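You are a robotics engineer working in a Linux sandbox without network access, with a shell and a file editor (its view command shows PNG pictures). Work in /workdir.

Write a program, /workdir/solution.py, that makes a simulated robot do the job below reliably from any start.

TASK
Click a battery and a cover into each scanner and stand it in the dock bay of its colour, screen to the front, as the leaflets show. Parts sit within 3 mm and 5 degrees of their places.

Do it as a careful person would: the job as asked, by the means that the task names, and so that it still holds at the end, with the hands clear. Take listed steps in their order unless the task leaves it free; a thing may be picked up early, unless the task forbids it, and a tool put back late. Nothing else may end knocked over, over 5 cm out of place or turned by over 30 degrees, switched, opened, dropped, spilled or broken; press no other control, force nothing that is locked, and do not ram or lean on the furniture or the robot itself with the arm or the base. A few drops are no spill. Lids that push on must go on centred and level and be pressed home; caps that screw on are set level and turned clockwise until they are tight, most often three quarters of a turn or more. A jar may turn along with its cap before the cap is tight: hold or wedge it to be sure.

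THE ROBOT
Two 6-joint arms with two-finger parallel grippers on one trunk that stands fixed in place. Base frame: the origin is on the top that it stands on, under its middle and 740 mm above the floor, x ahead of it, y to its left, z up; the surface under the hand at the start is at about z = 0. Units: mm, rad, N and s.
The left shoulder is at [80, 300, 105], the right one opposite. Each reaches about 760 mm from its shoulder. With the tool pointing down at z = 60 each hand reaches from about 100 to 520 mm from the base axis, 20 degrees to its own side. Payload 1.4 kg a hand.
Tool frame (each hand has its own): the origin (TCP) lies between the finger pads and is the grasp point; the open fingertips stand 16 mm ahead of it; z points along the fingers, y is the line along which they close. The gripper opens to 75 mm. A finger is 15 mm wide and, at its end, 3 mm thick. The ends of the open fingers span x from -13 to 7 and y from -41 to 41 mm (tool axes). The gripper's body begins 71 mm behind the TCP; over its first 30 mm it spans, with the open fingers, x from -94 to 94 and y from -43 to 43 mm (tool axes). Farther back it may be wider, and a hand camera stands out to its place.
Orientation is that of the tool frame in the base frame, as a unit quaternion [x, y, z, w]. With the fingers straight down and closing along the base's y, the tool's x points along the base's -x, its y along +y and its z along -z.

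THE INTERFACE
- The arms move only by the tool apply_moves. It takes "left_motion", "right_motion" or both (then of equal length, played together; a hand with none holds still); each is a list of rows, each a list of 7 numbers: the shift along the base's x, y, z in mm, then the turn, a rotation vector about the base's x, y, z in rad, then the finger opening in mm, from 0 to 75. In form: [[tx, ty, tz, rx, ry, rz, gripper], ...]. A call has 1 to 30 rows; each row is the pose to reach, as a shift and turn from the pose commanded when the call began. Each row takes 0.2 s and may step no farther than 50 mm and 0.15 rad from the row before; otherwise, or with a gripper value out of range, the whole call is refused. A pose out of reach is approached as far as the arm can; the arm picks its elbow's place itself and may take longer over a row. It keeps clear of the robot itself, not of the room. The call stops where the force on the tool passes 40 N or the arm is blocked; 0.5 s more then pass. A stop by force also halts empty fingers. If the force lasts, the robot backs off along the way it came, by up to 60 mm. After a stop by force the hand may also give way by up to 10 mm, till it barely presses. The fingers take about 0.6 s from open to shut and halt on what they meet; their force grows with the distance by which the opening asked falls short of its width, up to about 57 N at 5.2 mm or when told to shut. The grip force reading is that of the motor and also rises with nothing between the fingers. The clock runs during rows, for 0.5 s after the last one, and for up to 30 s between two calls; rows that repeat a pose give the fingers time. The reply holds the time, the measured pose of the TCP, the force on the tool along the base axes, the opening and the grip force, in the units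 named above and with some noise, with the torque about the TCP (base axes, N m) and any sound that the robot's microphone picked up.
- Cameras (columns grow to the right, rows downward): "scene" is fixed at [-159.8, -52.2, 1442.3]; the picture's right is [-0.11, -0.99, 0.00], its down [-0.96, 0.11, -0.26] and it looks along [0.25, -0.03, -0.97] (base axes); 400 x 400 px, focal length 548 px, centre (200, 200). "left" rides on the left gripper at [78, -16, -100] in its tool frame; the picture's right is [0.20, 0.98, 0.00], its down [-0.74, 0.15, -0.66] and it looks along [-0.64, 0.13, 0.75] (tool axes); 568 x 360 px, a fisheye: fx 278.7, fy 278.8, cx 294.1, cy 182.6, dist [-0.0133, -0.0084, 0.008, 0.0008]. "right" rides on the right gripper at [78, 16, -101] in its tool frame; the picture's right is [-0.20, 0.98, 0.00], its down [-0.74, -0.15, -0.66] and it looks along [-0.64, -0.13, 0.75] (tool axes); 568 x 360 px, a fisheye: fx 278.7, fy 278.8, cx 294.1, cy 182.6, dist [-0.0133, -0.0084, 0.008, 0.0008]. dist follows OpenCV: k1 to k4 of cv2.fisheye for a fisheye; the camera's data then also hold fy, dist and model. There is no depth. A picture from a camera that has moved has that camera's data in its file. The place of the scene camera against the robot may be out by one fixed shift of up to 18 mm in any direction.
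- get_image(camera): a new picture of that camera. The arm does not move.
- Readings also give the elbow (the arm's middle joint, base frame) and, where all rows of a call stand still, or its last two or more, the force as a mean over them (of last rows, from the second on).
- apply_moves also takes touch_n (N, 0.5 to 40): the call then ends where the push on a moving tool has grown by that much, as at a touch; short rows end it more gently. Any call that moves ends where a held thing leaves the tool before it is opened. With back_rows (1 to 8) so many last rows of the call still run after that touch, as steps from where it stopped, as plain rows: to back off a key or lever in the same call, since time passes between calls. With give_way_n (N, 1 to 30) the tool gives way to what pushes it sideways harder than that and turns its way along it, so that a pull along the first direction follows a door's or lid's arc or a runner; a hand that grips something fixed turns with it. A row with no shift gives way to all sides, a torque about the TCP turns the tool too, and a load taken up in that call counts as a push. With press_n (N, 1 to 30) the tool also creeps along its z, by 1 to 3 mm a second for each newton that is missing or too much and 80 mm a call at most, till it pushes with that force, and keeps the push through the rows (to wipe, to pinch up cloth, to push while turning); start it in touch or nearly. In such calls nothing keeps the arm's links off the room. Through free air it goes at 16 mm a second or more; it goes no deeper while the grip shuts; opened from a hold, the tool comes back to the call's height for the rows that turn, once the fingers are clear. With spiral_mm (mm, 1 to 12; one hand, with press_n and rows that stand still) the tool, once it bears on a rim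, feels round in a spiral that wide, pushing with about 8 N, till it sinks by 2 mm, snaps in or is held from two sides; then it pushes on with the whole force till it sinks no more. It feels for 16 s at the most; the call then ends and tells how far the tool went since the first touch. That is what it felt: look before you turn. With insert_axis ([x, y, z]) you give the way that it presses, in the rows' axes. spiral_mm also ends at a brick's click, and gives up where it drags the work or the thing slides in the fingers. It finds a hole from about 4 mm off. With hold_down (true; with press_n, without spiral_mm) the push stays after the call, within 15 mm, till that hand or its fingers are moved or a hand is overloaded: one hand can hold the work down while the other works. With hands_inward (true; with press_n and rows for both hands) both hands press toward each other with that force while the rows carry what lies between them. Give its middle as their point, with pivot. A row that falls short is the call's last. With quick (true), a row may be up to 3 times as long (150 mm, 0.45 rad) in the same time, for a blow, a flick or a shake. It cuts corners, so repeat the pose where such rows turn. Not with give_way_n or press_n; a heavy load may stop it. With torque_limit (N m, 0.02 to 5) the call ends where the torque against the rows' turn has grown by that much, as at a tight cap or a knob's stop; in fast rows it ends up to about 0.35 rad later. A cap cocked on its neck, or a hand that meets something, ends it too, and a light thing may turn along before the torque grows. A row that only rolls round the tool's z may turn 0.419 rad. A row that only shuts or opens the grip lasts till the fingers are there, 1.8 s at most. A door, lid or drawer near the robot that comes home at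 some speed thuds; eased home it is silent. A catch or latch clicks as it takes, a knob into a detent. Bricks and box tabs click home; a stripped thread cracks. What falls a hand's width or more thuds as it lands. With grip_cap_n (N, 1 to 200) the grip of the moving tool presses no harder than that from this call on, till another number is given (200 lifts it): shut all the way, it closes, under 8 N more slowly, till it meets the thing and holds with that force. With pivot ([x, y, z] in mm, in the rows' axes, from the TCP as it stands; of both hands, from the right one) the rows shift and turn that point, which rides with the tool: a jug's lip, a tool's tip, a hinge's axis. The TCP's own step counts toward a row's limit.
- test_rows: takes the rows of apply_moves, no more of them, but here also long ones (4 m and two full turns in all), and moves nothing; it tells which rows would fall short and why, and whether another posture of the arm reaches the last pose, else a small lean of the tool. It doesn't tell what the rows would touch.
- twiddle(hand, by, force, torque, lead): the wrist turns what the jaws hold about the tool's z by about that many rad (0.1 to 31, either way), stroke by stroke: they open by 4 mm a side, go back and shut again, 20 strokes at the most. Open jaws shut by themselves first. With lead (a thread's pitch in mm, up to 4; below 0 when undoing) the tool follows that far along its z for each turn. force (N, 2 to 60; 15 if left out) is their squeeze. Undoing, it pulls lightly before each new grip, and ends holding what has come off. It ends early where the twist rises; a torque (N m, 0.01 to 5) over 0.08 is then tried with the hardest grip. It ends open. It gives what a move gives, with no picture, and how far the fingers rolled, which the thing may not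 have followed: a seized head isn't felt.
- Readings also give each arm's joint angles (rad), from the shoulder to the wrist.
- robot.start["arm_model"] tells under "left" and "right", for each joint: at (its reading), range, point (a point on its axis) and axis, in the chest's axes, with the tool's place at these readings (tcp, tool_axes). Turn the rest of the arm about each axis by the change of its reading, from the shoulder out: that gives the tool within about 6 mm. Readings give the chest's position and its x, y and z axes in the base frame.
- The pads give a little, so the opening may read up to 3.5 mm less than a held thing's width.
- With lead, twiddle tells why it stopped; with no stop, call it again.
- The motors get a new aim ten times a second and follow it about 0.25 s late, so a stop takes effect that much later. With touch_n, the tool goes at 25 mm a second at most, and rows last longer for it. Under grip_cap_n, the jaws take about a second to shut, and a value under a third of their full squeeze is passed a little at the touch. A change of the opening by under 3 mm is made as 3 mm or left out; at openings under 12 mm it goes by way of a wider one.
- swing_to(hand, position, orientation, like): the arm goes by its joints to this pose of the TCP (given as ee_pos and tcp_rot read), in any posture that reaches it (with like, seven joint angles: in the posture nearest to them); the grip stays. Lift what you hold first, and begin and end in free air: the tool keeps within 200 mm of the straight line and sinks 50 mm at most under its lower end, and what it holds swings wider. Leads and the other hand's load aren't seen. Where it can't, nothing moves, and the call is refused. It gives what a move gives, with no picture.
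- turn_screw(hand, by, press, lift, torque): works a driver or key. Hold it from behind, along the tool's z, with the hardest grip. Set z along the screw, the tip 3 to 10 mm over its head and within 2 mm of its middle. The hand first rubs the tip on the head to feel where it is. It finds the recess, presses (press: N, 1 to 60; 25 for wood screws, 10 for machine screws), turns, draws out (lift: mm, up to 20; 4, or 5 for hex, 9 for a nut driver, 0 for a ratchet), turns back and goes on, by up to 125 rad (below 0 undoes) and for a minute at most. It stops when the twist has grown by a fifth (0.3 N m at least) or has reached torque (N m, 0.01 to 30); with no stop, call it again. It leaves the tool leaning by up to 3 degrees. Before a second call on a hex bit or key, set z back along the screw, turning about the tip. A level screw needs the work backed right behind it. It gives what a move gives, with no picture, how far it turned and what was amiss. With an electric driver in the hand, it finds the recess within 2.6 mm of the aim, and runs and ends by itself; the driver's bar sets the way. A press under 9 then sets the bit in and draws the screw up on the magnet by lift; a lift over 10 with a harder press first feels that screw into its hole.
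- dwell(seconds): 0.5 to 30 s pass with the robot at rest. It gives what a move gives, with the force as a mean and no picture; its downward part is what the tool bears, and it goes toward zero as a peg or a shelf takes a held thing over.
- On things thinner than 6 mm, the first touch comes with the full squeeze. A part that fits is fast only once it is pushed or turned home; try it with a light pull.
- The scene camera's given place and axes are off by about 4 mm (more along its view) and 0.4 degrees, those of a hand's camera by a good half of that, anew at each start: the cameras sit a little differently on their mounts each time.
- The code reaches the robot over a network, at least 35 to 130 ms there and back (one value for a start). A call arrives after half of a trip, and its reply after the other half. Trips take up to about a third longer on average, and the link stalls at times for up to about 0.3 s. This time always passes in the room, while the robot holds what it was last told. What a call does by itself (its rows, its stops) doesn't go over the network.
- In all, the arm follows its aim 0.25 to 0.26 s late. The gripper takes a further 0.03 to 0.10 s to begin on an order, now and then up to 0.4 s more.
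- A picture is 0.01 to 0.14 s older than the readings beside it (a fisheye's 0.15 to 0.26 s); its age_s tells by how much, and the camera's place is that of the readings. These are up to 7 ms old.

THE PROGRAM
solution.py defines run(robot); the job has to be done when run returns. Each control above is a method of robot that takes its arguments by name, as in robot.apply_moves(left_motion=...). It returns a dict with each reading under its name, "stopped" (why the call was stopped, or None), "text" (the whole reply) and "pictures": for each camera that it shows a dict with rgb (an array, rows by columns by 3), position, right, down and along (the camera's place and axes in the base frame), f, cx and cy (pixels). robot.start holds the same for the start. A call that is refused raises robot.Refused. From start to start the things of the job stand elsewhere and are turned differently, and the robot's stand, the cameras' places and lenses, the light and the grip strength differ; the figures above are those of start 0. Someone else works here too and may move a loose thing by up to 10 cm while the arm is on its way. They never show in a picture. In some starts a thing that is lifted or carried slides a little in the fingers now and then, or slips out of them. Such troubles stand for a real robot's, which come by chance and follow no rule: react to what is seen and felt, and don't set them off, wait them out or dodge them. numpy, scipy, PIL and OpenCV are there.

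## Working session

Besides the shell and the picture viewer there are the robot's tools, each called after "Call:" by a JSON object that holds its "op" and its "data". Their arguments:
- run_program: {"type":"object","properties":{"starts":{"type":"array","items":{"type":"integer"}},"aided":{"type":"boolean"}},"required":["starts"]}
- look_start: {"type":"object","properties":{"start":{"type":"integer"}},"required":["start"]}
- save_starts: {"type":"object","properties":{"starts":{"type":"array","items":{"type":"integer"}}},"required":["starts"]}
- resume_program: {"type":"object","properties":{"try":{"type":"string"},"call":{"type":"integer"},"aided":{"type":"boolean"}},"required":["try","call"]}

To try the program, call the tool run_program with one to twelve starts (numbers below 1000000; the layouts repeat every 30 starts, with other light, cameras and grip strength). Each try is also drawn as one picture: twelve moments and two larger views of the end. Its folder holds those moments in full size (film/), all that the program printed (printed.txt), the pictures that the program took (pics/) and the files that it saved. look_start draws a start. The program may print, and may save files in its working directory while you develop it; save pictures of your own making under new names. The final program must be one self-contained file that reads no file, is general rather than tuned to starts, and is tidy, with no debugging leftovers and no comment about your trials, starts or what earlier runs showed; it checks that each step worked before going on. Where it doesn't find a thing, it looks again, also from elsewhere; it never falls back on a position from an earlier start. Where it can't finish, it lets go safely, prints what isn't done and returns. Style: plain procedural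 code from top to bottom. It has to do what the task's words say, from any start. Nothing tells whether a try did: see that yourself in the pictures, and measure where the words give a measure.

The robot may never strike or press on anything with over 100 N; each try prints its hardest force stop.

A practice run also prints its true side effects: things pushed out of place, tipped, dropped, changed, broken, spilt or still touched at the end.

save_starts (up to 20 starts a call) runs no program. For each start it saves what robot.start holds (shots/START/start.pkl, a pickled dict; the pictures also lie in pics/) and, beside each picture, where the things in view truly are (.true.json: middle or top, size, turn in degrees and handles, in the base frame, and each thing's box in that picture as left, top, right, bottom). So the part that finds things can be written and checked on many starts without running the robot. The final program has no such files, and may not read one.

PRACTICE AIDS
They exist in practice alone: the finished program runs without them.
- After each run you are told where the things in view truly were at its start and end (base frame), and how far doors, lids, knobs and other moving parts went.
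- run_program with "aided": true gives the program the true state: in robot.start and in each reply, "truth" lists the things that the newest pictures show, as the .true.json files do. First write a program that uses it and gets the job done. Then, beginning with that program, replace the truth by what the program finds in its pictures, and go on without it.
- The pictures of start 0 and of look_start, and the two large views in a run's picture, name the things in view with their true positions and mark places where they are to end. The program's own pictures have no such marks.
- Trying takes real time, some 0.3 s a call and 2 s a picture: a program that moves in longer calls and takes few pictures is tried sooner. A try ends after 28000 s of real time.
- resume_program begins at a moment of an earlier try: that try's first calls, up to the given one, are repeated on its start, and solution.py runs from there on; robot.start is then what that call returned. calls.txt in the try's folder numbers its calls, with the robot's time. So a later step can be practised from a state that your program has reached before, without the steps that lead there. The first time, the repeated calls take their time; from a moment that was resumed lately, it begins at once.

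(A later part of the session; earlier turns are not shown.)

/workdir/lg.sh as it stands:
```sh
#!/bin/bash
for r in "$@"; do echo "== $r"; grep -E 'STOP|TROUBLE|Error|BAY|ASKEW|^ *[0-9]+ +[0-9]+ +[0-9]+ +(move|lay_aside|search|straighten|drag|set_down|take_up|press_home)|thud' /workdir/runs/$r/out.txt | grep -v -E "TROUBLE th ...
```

Call:
{"op": "run_program", "data": {"starts": [95,100,101,102,103,104,106,107,108,110,111,113], "aided": true}}

```text
start 95: the program ran to its end; ended at 2647 s after 2857 calls; force stops 0; side effects: none; picture: runs/034_start95/film.png
truly, at the start (base frame, mm): parcel scanner middle [320.0, -12.0, 14.0], turned -97.0 degrees; parcel scanner middle [290.0, -205.0, 14.0], turned -87.0 degrees; parcel scanner middle [320.0, 96.0, 14.0], turned 98.0 degrees; parcel scanner middle [327.0, -120.0, 14.0], turned -85.0 degrees; scanner battery middle [189.0, 160.0, 9.0], turned -84.0 degrees; battery cover middle [197.0, -291.0, 7.0], turned -90.0 degrees; scanner battery middle [244.0, 273.0, 9.0], turned -88.0 degrees; battery cover middle [247.0, -431.0, 7.0], turned -72.0 degrees; scanner battery middle [278.0, 195.0, 9.0], turned -90.0 degrees; battery cover middle [324.0, -309.0, 7.0], turned -95.0 degrees; scanner battery middle [370.0, 238.0, 9.0], turned 155.0 degrees; battery cover middle [363.0, -399.0, 7.0], turned -78.0 degrees; leaflet middle [612.0, -325.0, 133.0], turned -90.0 degrees; leaflet middle [604.0, 173.0, 133.0], turned -90.0 degrees; trial parcel middle [803.0, 406.0, 88.0], turned 97.0 degrees; trial parcel middle [795.0, -402.0, 23.0], turned 83.0 degrees
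truly, at the end (base frame, mm): parcel scanner middle [460.0, 69.0, 87.0], turned 90.0 degrees; parcel scanner middle [461.0, -18.0, 87.0], turned 90.0 degrees; parcel scanner middle [461.0, -105.0, 87.0], turned 90.0 degrees; parcel scanner middle [259.0, -2.0, 14.0], turned -90.0 degrees; battery cover middle [259.0, -2.0, 25.0], turned -90.0 degrees; scanner battery middle [259.0, -2.0, 19.0], turned -90.0 degrees; battery cover middle [472.0, -105.0, 87.0], turned 90.0 degrees; leaflet middle [604.0, 173.0, 133.0], turned -90.0 degrees
DEV ABORT

start 100: the program ran to its end; ended at 1006 s after 902 calls; force stops 0; side effects: none; picture: runs/034_start100/film.png
truly, at the start (base frame, mm): parcel scanner middle [303.0, -129.0, 14.0], turned -95.0 degrees; parcel scanner middle [266.0, -289.0, 14.0], turned -90.0 degrees; parcel scanner middle [297.0, -43.0, 14.0], turned 93.0 degrees; parcel scanner middle [295.0, -210.0, 14.0], turned -88.0 degrees; scanner battery middle [284.0, 59.0, 9.0], turned -25.0 degrees; battery cover middle [227.0, -371.0, 7.0], turned -72.0 degrees; scanner battery middle [217.0, 156.0, 9.0], turned -121.0 degrees; battery cover middle [169.0, -453.0, 7.0], turned -90.0 degrees; scanner battery middle [442.0, 113.0, 9.0], turned -157.0 degrees; battery cover middle [377.0, -402.0, 7.0], turned -77.0 degrees; scanner battery middle [318.0, 204.0, 9.0], turned -73.0 degrees; battery cover middle [418.0, -529.0, 7.0], turned 108.0 degrees; leaflet middle [604.0, -397.0, 133.0], turned -90.0 degrees; leaflet middle [604.0, 73.0, 133.0], turned -90.0 degrees; trial parcel middle [805.0, 308.0, 35.0], turned 86.0 degrees
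truly, at the end (base frame, mm): parcel scanner middle [460.0, -31.0, 87.0], turned 90.0 degrees; parcel scanner middle [461.0, -118.0, 87.0], turned 90.0 degrees; parcel scanner middle [461.0, -205.0, 87.0], turned 89.0 degrees; parcel scanner middle [460.0, -293.0, 87.0], turned 90.0 degrees; battery cover middle [471.0, -31.0, 87.0], turned -90.0 degrees; battery cover middle [472.0, -118.0, 87.0], turned -90.0 degrees; battery cover middle [472.0, -205.0, 87.0], turned 89.0 degrees; battery cover middle [471.0, -293.0, 87.0], turned -90.0 degrees; leaflet middle [604.0, -397.0, 133.0], turned -90.0 degrees; leaflet middle [604.0, 73.0, 133.0], turned -90.0 degrees
All four scanners stand in their bays. | troubles 0 calls 902

start 101: the program ran to its end; ended at 771 s after 733 calls; force stops 0; side effects: none; picture: runs/034_start101/film.png
truly, at the start (base frame, mm): parcel scanner middle [287.0, 89.0, 14.0], turned -95.0 degrees; parcel scanner middle [253.0, -98.0, 14.0], turned -86.0 degrees; parcel scanner middle [253.0, 203.0, 14.0], turned -108.0 degrees; parcel scanner middle [283.0, 0.0, 14.0], turned -84.0 degrees; scanner battery middle [262.0, 303.0, 9.0], turned -78.0 degrees; battery cover middle [243.0, -190.0, 7.0], turned -81.0 degrees; scanner battery middle [255.0, 398.0, 9.0], turned -80.0 degrees; battery cover middle [256.0, -300.0, 7.0], turned -86.0 degrees; scanner battery middle [407.0, 273.0, 9.0], turned -85.0 degrees; battery cover middle [347.0, -205.0, 7.0], turned -55.0 degrees; scanner battery middle [422.0, 436.0, 9.0], turned -159.0 degrees; battery cover middle [371.0, -355.0, 7.0], turned 162.0 degrees; leaflet middle [602.0, 277.0, 133.0], turned -88.0 degrees; leaflet middle [605.0, -185.0,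 133.0], turned -92.0 degrees; trial parcel middle [795.0, 348.0, 25.0], turned 98.0 degrees; trial parcel middle [805.0, -462.0, 30.0], turned 95.0 degrees
truly, at the end (base frame, mm): parcel scanner middle [460.0, 169.0, 87.0], turned 89.0 degrees; parcel scanner middle [460.0, 81.0, 87.0], turned 90.0 degrees; parcel scanner middle [460.0, -5.0, 87.0], turned 90.0 degrees; parcel scanner middle [461.0, -92.0, 87.0], turned 90.0 degrees; battery cover middle [472.0, -92.0, 87.0], turned 90.0 degrees; battery cover middle [471.0, 81.0, 87.0], turned 90.0 degrees; battery cover middle [471.0, -5.0, 87.0], turned 90.0 degrees; battery cover middle [472.0, 169.0, 87.0], turned 89.0 degrees; leaflet middle [602.0, 277.0, 133.0], turned -88.0 degrees; leaflet middle [605.0, -185.0, 133.0], turned -92.0 degrees
All four scanners stand in their bays. | troubles 0 calls 733

start 102: the program ran to its end; ended at 790 s after 680 calls; force stops 0; side effects: none; picture: runs/034_start102/film.png
truly, at the start (base frame, mm): parcel scanner middle [240.0, 174.0, 14.0], turned -89.0 degrees; parcel scanner middle [312.0, -24.0, 14.0], turned -85.0 degrees; parcel scanner middle [291.0, 267.0, 14.0], turned 91.0 degrees; parcel scanner middle [253.0, 74.0, 14.0], turned -81.0 degrees; scanner battery middle [199.0, 409.0, 9.0], turned -90.0 degrees; battery cover middle [141.0, -25.0, 7.0], turned -114.0 degrees; scanner battery middle [195.0, 493.0, 9.0], turned -85.0 degrees; battery cover middle [209.0, -194.0, 7.0], turned -85.0 degrees; scanner battery middle [243.0, 343.0, 9.0], turned -87.0 degrees; battery cover middle [330.0, -110.0, 7.0], turned -103.0 degrees; scanner battery middle [308.0, 478.0, 9.0], turned -57.0 degrees; battery cover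 middle [364.0, -232.0, 7.0], turned -84.0 degrees; leaflet middle [604.0, 373.0, 133.0], turned -90.0 degrees; leaflet middle [604.0, -97.0, 133.0], turned -90.0 degrees; trial parcel middle [805.0, -362.0, 30.0], turned 95.0 degrees
truly, at the end (base frame, mm): parcel scanner middle [460.0, 268.0, 87.0], turned 90.0 degrees; parcel scanner middle [463.0, 181.0, 87.0], turned 90.0 degrees; parcel scanner middle [460.0, 94.0, 87.0], turned 90.0 degrees; parcel scanner middle [461.0, 7.0, 87.0], turned 90.0 degrees; battery cover middle [472.0, 7.0, 87.0], turned 90.0 degrees; battery cover middle [472.0, 94.0, 87.0], turned 90.0 degrees; battery cover middle [471.0, 268.0, 87.0], turned 90.0 degrees; battery cover middle [474.0, 181.0, 87.0], turned 90.0 degrees; leaflet middle [604.0, 373.0, 133.0], turned -90.0 degrees; leaflet middle [604.0, -97.0, 133.0], turned -90.0 degrees
All four scanners stand in their bays. | troubles 1 calls 680

start 103: the program ran to its end; ended at 834 s after 779 calls; force stops 1, the hardest at 40 N; side effects: none; picture: runs/034_start103/film.png
truly, at the start (base frame, mm): parcel scanner middle [321.0, -26.0, 14.0], turned -97.0 degrees; parcel scanner middle [250.0, -201.0, 14.0], turned -98.0 degrees; parcel scanner middle [235.0, 74.0, 14.0], turned -103.0 degrees; parcel scanner middle [325.0, -114.0, 14.0], turned -91.0 degrees; scanner battery middle [253.0, 171.0, 9.0], turned -71.0 degrees; battery cover middle [237.0, -296.0, 7.0], turned -78.0 degrees; scanner battery middle [161.0, 177.0, 9.0], turned -66.0 degrees; battery cover middle [373.0, -496.0, 7.0], turned -91.0 degrees; scanner battery middle [445.0, 236.0, 9.0], turned -119.0 degrees; battery cover middle [357.0, -300.0, 7.0],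 turned -60.0 degrees; scanner battery middle [340.0, 220.0, 9.0], turned -114.0 degrees; battery cover middle [386.0, -401.0, 7.0], turned -71.0 degrees; leaflet middle [608.0, -301.0, 133.0], turned -91.0 degrees; leaflet middle [606.0, 197.0, 133.0], turned -90.0 degrees; trial parcel middle [795.0, 248.0, 25.0], turned 98.0 degrees; trial parcel middle [795.0, -402.0, 23.0], turned 83.0 degrees
truly, at the end (base frame, mm): parcel scanner middle [460.0, 68.0, 87.0], turned 90.0 degrees; parcel scanner middle [460.0, -18.0, 87.0], turned 91.0 degrees; parcel scanner middle [460.0, -106.0, 87.0], turned 90.0 degrees; parcel scanner middle [461.0, -193.0, 87.0], turned 90.0 degrees; battery cover middle [472.0, -193.0, 87.0], turned 90.0 degrees; battery cover middle [471.0, -106.0, 87.0], turned 90.0 degrees; battery cover middle [471.0, 68.0, 87.0], turned 90.0 degrees; battery cover middle [472.0, -18.0, 87.0], turned 91.0 degrees; leaflet middle [608.0, -301.0, 133.0], turned -91.0 degrees; leaflet middle [606.0, 197.0, 133.0], turned -90.0 degrees
All four scanners stand in their bays. | troubles 1 calls 779

start 104: the program ran to its end; ended at 1055 s after 910 calls; force stops 0; side effects: none; picture: runs/034_start104/film.png
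truly, at the start (base frame, mm): parcel scanner middle [263.0, 94.0, 14.0], turned 79.0 degrees; parcel scanner middle [263.0, -110.0, 14.0], turned -88.0 degrees; parcel scanner middle [304.0, 205.0, 14.0], turned -96.0 degrees; parcel scanner middle [291.0, 3.0, 14.0], turned -87.0 degrees; scanner battery middle [145.0, 230.0, 9.0], turned -118.0 degrees; battery cover middle [176.0, -199.0, 7.0], turned -124.0 degrees; scanner battery middle [254.0, 397.0, 9.0], turned -124.0 degrees; battery cover middle [231.0, -340.0, 7.0], turned -59.0 degrees; scanner battery middle [355.0, 295.0, 9.0], turned -90.0 degrees; battery cover middle [440.0, -241.0, 7.0], turned -109.0 degrees; scanner battery middle [445.0, 397.0, 9.0], turned -87.0 degrees; battery cover middle [305.0, -215.0, 7.0], turned -178.0 degrees; leaflet middle [604.0, 273.0, 133.0], turned -90.0 degrees; leaflet middle [604.0, -197.0, 133.0], turned -90.0 degrees; trial parcel middle [795.0, 348.0, 25.0], turned 98.0 degrees
truly, at the end (base frame, mm): parcel scanner middle [462.0, 169.0, 87.0], turned 91.0 degrees; parcel scanner middle [460.0, 81.0, 87.0], turned 90.0 degrees; parcel scanner middle [461.0, -5.0, 87.0], turned 90.0 degrees; parcel scanner middle [460.0, -92.0, 87.0], turned 90.0 degrees; battery cover middle [472.0, -5.0, 87.0], turned 90.0 degrees; battery cover middle [472.0, 81.0, 87.0], turned 90.0 degrees; battery cover middle [472.0, -92.0, 87.0], turned -90.0 degrees; battery cover middle [473.0, 169.0, 87.0], turned -89.0 degrees; leaflet middle [604.0, 273.0, 133.0], turned -90.0 degrees; leaflet middle [604.0, -197.0, 133.0], turned -90.0 degrees
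All four scanners stand in their bays. | troubles 2 calls 910

start 106: the program ran to its end; ended at 856 s after 784 calls; force stops 0; side effects: none; picture: runs/034_start106/film.png
truly, at the start (base frame, mm): parcel scanner middle [322.0, -118.0, 14.0], turned -90.0 degrees; parcel scanner middle [276.0, -314.0, 14.0], turned -83.0 degrees; parcel scanner middle [241.0, -42.0, 14.0], turned -87.0 degrees; parcel scanner middle [253.0, -221.0, 14.0], turned -86.0 degrees; scanner battery middle [217.0, 106.0, 9.0], turned -83.0 degrees; battery cover middle [258.0, -401.0, 7.0], turned -88.0 degrees; scanner battery middle [362.0, 267.0, 9.0], turned -90.0 degrees; battery cover middle [139.0, -438.0, 7.0], turned -69.0 degrees; scanner battery middle [327.0, 66.0, 9.0], turned -129.0 degrees; battery cover middle [369.0, -405.0, 7.0], turned -95.0 degrees; scanner battery middle [426.0, 103.0, 9.0], turned -82.0 degrees; battery cover middle [382.0, -520.0, 7.0], turned -79.0 degrees; leaflet middle [604.0, -397.0, 133.0], turned -90.0 degrees; leaflet middle [613.0, 53.0, 133.0], turned -90.0 degrees; trial parcel middle [803.0, 306.0, 88.0], turned 97.0 degrees; trial parcel middle [805.0, 308.0, 120.0], turned 81.0 degrees
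truly, at the end (base frame, mm): parcel scanner middle [460.0, -31.0, 87.0], turned 89.0 degrees; parcel scanner middle [460.0, -118.0, 87.0], turned 90.0 degrees; parcel scanner middle [460.0, -205.0, 87.0], turned 91.0 degrees; parcel scanner middle [460.0, -293.0, 87.0], turned 90.0 degrees; battery cover middle [471.0, -205.0, 87.0], turned 91.0 degrees; battery cover middle [471.0, -31.0, 87.0], turned 89.0 degrees; battery cover middle [472.0, -293.0, 87.0], turned 90.0 degrees; battery cover middle [471.0, -118.0, 87.0], turned 90.0 degrees; leaflet middle [604.0, -397.0, 133.0], turned -90.0 degrees; leaflet middle [613.0, 53.0, 133.0], turned -90.0 degrees
All four scanners stand in their bays. | troubles 1 calls 784

start 107: the program ran to its end; ended at 1119 s after 966 calls; force stops 0; side effects: none; picture: runs/034_start107/film.png
truly, at the start (base frame, mm): parcel scanner middle [282.0, -25.0, 14.0], turned -82.0 degrees; parcel scanner middle [279.0, -195.0, 14.0], turned -89.0 degrees; parcel scanner middle [285.0, 96.0, 14.0], turned -94.0 degrees; parcel scanner middle [295.0, -110.0, 14.0], turned -88.0 degrees; scanner battery middle [241.0, 192.0, 9.0], turned 121.0 degrees; battery cover middle [248.0, -277.0, 7.0], turned -68.0 degrees; scanner battery middle [235.0, 307.0, 9.0], turned -85.0 degrees; battery cover middle [146.0, -379.0, 7.0], turned -107.0 degrees; scanner battery middle [356.0, 210.0, 9.0], turned 94.0 degrees; battery cover middle [354.0, -285.0, 7.0], turned -55.0 degrees; scanner battery middle [359.0, 285.0, 9.0], turned -103.0 degrees; battery cover middle [395.0, -457.0, 7.0], turned -61.0 degrees; leaflet middle [606.0, -306.0, 133.0], turned -92.0 degrees; leaflet middle [607.0, 141.0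, 133.0], turned -91.0 degrees; trial parcel middle [803.0, 406.0, 88.0], turned 97.0 degrees; trial parcel middle [805.0, 408.0, 120.0], turned 81.0 degrees
truly, at the end (base frame, mm): parcel scanner middle [460.0, 68.0, 87.0], turned 90.0 degrees; parcel scanner middle [463.0, -19.0, 87.0], turned 90.0 degrees; parcel scanner middle [461.0, -105.0, 87.0], turned 90.0 degrees; parcel scanner middle [461.0, -193.0, 87.0], turned 90.0 degrees; battery cover middle [474.0, -19.0, 87.0], turned 90.0 degrees; battery cover middle [472.0, -193.0, 87.0], turned -90.0 degrees; battery cover middle [471.0, 68.0, 87.0], turned 90.0 degrees; battery cover middle [472.0, -105.0, 87.0], turned 90.0 degrees; leaflet middle [606.0, -306.0, 133.0], turned -92.0 degrees; leaflet middle [607.0, 141.0, 133.0], turned -91.0 degrees
All four scanners stand in their bays. | troubles 5 calls 966

start 108: the program ran to its end; ended at 834 s after 782 calls; force stops 1, the hardest at 40 N; side effects: none; picture: runs/034_start108/film.png
truly, at the start (base frame, mm): parcel scanner middle [295.0, -21.0, 14.0], turned -102.0 degrees; parcel scanner middle [273.0, -231.0, 14.0], turned -96.0 degrees; parcel scanner middle [297.0, 87.0, 14.0], turned 103.0 degrees; parcel scanner middle [279.0, -133.0, 14.0], turned -91.0 degrees; battery cover middle [130.0, -182.0, 7.0], turned -107.0 degrees; battery cover middle [161.0, -365.0, 7.0], turned 104.0 degrees; scanner battery middle [293.0, 169.0, 9.0], turned -98.0 degrees; battery cover middle [373.0, -310.0, 7.0], turned -87.0 degrees; scanner battery middle [357.0, 311.0, 9.0], turned -35.0 degrees; battery cover middle [429.0, -414.0, 7.0], turned -66.0 degrees; leaflet middle [601.0, -261.0, 133.0], turned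 -93.0 degrees; leaflet middle [597.0, 228.0, 133.0], turned -85.0 degrees; trial parcel middle [795.0, 248.0, 25.0], turned 98.0 degrees
truly, at the end (base frame, mm): parcel scanner middle [460.0, 69.0, 87.0], turned 89.0 degrees; parcel scanner middle [461.0, -18.0, 87.0], turned 90.0 degrees; parcel scanner middle [461.0, -106.0, 87.0], turned 90.0 degrees; parcel scanner middle [460.0, -193.0, 87.0], turned 90.0 degrees; battery cover middle [472.0, -18.0, 87.0], turned 90.0 degrees; battery cover middle [471.0, -193.0, 87.0], turned 90.0 degrees; battery cover middle [471.0, 69.0, 87.0], turned 89.0 degrees; battery cover middle [472.0, -106.0, 87.0], turned -90.0 degrees; leaflet middle [601.0, -261.0, 133.0], turned -93.0 degrees; leaflet middle [597.0, 228.0, 133.0], turned -85.0 degrees
All four scanners stand in their bays. | troubles 3 calls 782

start 110: the program ran to its end; ended at 807 s after 724 calls; force stops 0; side effects: none; picture: runs/034_start110/film.png
truly, at the start (base frame, mm): parcel scanner middle [267.0, -63.0, 14.0], turned -82.0 degrees; parcel scanner middle [258.0, -284.0, 14.0], turned -91.0 degrees; parcel scanner middle [268.0, 49.0, 14.0], turned -84.0 degrees; parcel scanner middle [251.0, -178.0, 14.0], turned -73.0 degrees; scanner battery middle [247.0, 127.0, 9.0], turned -104.0 degrees; battery cover middle [245.0, -362.0, 7.0], turned -93.0 degrees; scanner battery middle [231.0, 198.0, 9.0], turned 127.0 degrees; battery cover middle [163.0, -449.0, 7.0], turned -101.0 degrees; scanner battery middle [370.0, 119.0, 9.0], turned -91.0 degrees; battery cover middle [360.0, -367.0, 7.0], turned -66.0 degrees; scanner battery middle [448.0, 225.0, 9.0], turned -115.0 degrees; battery cover middle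 [437.0, -478.0, 7.0], turned -95.0 degrees; leaflet middle [611.0, -358.0, 133.0], turned -89.0 degrees; leaflet middle [606.0, 122.0, 133.0], turned -87.0 degrees; trial parcel middle [805.0, 358.0, 120.0], turned 81.0 degrees; trial parcel middle [795.0, -452.0, 23.0], turned 83.0 degrees
truly, at the end (base frame, mm): parcel scanner middle [460.0, 18.0, 87.0], turned 89.0 degrees; parcel scanner middle [462.0, -69.0, 87.0], turned 90.0 degrees; parcel scanner middle [460.0, -155.0, 87.0], turned 91.0 degrees; parcel scanner middle [460.0, -243.0, 87.0], turned 90.0 degrees; battery cover middle [473.0, -69.0, 87.0], turned 90.0 degrees; battery cover middle [471.0, -155.0, 87.0], turned 91.0 degrees; battery cover middle [471.0, 18.0, 87.0], turned 89.0 degrees; battery cover middle [471.0, -243.0, 87.0], turned -90.0 degrees; leaflet middle [611.0, -358.0, 133.0], turned -89.0 degrees; leaflet middle [606.0, 122.0, 133.0], turned -87.0 degrees
All four scanners stand in their bays. | troubles 0 calls 724

start 111: the program ran to its end; ended at 854 s after 728 calls; force stops 0; side effects: none; picture: runs/034_start111/film.png
truly, at the start (base frame, mm): parcel scanner middle [261.0, -6.0, 14.0], turned -85.0 degrees; parcel scanner middle [273.0, -198.0, 14.0], turned -85.0 degrees; parcel scanner middle [247.0, 96.0, 14.0], turned -104.0 degrees; parcel scanner middle [301.0, -115.0, 14.0], turned -94.0 degrees; scanner battery middle [175.0, 180.0, 9.0], turned -95.0 degrees; battery cover middle [235.0, -297.0, 7.0], turned -95.0 degrees; scanner battery middle [254.0, 320.0, 9.0], turned 179.0 degrees; battery cover middle [155.0, -396.0, 7.0], turned 150.0 degrees; scanner battery middle [415.0, 153.0, 9.0], turned -53.0 degrees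; battery cover middle [345.0, -303.0, 7.0], turned -50.0 degrees; scanner battery middle [439.0, 268.0, 9.0], turned -75.0 degrees; battery cover middle [343.0, -437.0, 7.0], turned -70.0 degrees; leaflet middle [607.0, -332.0, 133.0], turned -91.0 degrees; leaflet middle [611.0, 166.0, 133.0], turned -91.0 degrees; trial parcel middle [795.0, -402.0, 23.0], turned 83.0 degrees
truly, at the end (base frame, mm): parcel scanner middle [461.0, 68.0, 87.0], turned 90.0 degrees; parcel scanner middle [461.0, -18.0, 87.0], turned 90.0 degrees; parcel scanner middle [460.0, -105.0, 87.0], turned 91.0 degrees; parcel scanner middle [461.0, -193.0, 87.0], turned 90.0 degrees; battery cover middle [472.0, -105.0, 87.0], turned -89.0 degrees; battery cover middle [472.0, -193.0, 87.0], turned 90.0 degrees; battery cover middle [472.0, 68.0, 87.0], turned 90.0 degrees; battery cover middle [472.0, -18.0, 87.0], turned 90.0 degrees; leaflet middle [607.0, -332.0, 133.0], turned -91.0 degrees; leaflet middle [611.0, 166.0, 133.0], turned -91.0 degrees
All four scanners stand in their bays. | troubles 1 calls 728

start 113: the program ran to its end; ended at 820 s after 756 calls; force stops 0; side effects: none; picture: runs/034_start113/film.png
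truly, at the start (base frame, mm): parcel scanner middle [274.0, 84.0, 14.0], turned -102.0 degrees; parcel scanner middle [288.0, -130.0, 14.0], turned -83.0 degrees; parcel scanner middle [239.0, 175.0, 14.0], turned -87.0 degrees; parcel scanner middle [315.0, -14.0, 14.0], turned -94.0 degrees; scanner battery middle [159.0, 253.0, 9.0], turned -81.0 degrees; battery cover middle [223.0, -222.0, 7.0], turned -93.0 degrees; scanner battery middle [209.0, 365.0, 9.0], turned -109.0 degrees; battery cover middle [175.0, -311.0, 7.0], turned -89.0 degrees; scanner battery middle [290.0, 288.0, 9.0], turned -63.0 degrees; battery cover middle [442.0, -221.0, 7.0], turned -83.0 degrees; scanner battery middle [426.0, 378.0, 9.0], turned -177.0 degrees; battery cover middle [283.0, -317.0, 7.0], turned -62.0 degrees; leaflet middle [606.0, 308.0, 133.0], turned -90.0 degrees; leaflet middle [604.0, -197.0, 133.0], turned -92.0 degrees; trial parcel middle [795.0, -302.0, 23.0], turned 83.0 degrees; trial parcel middle [795.0, 348.0, 25.0], turned 98.0 degrees
truly, at the end (base frame, mm): parcel scanner middle [461.0, 168.0, 87.0], turned 90.0 degrees; parcel scanner middle [460.0, 81.0, 87.0], turned 90.0 degrees; parcel scanner middle [460.0, -5.0, 87.0], turned 91.0 degrees; parcel scanner middle [461.0, -92.0, 87.0], turned 90.0 degrees; battery cover middle [472.0, 81.0, 87.0], turned 90.0 degrees; battery cover middle [472.0, -92.0, 87.0], turned -90.0 degrees; battery cover middle [471.0, -5.0, 87.0], turned -89.0 degrees; battery cover middle [472.0, 168.0, 87.0], turned 90.0 degrees; leaflet middle [606.0, 308.0, 133.0], turned -90.0 degrees; leaflet middle [604.0, -197.0, 133.0], turned -92.0 degrees
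All four scanners stand in their bays. | troubles 0 calls 756
```

```bash
cd /workdir; awk '{print $4}' runs/034_start95/out.txt | sort | uniq -c | sort -rn | head -12 | tr '\n' ';'; grep -E "^ *[0-9]+ +[0-9]+ +[0-9]+ +(move|put_down|fit_part|TROUBLE|BAY|press_home|hand_over|lay_aside|straighten|take_up)" runs/034_start95/out.txt | sed -E 's/ +/ /g; s/^ ?([0-9]+) [0-9]+ [0-9]+/\1/; s/\. / /g; s/\.\]/]/g' | cut -c1-75 | awk 'NR<=34 || NR%12==0'
```

```text
    862 look;    822 hold;    194 nudge;    155 servo;     57 go_to;     32 survey;     27 fit_part;     20 close_on;     19 truth;     19 recover;     19 park;     19 TROUBLE;28 move redscanner[321 -10] arr arr
41 put_down right [230 0 0]
74 fit_part left battery[369 242] redscanner[229 0]
216 TROUBLE the battery does not go into its seat
219 fit_part left battery[231 5] redscanner[232 3]
342 TROUBLE the battery does not go into its seat
345 fit_part left battery[232 3] redscanner[231 4]
451 TROUBLE the battery does not go into its seat
455 fit_part left battery[226 4] redscanner[228 3]
564 TROUBLE the battery does not go into its seat
568 fit_part left battery[233 2] redscanner[232 3]
671 TROUBLE the battery does not go into its seat
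674 fit_part left battery[236 1] redscanner[234 3]
753 TROUBLE the battery does not go into its seat
756 fit_part left battery[234 6] redscanner[234 4]
830 TROUBLE the battery does not go into its seat
833 fit_part left battery[241 9] redscanner[241 9]
950 TROUBLE the battery does not go into its seat
953 fit_part left battery[247 11] redscanner[248 11]
1076 TROUBLE the battery does not go into its seat
1080 fit_part left battery[253 13] redscanner[253 12]
1147 TROUBLE the battery does not go into its seat
1150 fit_part left battery[256 14] redscanner[258 14]
1240 TROUBLE the battery does not go into its seat
1244 fit_part left battery[262 17] redscanner[262 18]
1348 TROUBLE the battery does not go into its seat
1351 fit_part left battery[264 20] redscanner[266 19]
1391 TROUBLE the battery does not go into its seat
1394 fit_part left battery[271 19] redscanner[271 20]
1515 TROUBLE the battery does not go into its seat
1518 fit_part left battery[277 21] redscanner[278 22]
1620 TROUBLE the battery does not go into its seat
1624 fit_part left battery[281 25] redscanner[282 24]
1739 TROUBLE the battery does not go into its seat
1878 TROUBLE the battery does not go into its seat
2314 hand_over right redscanner[222 -2] [22 -0 33]
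2680 hand_over left greenscanner[257 2] [22 -0 35]
```

```bash
cd /workdir && ls && wc -l src/*.py
```

```text
ba.py
ba2.py
base_x.py
cam.py
dev.sh
dev_log.py
dev_survey.py
dev_x.py
dev_x5.py
dev_x6.py
dev_x9.py
ed.py
fba.py
fr.py
fr2.py
kerr.py
kin.py
lg.sh
mont.py
off.py
out.txt
pics
runs
selfc.py
sh.py
shots
sn.py
solution.py
src
start0
tmp
tr.sh
vis.py
x1.py
x2.py
x3.py
x4.py
   119 src/10_head.py
   492 src/20_arm.py
   254 src/30_cam.py
   480 src/40_look.py
   197 src/50_plan.py
   440 src/60_act.py
   182 src/70_job.py
  2164 total
```

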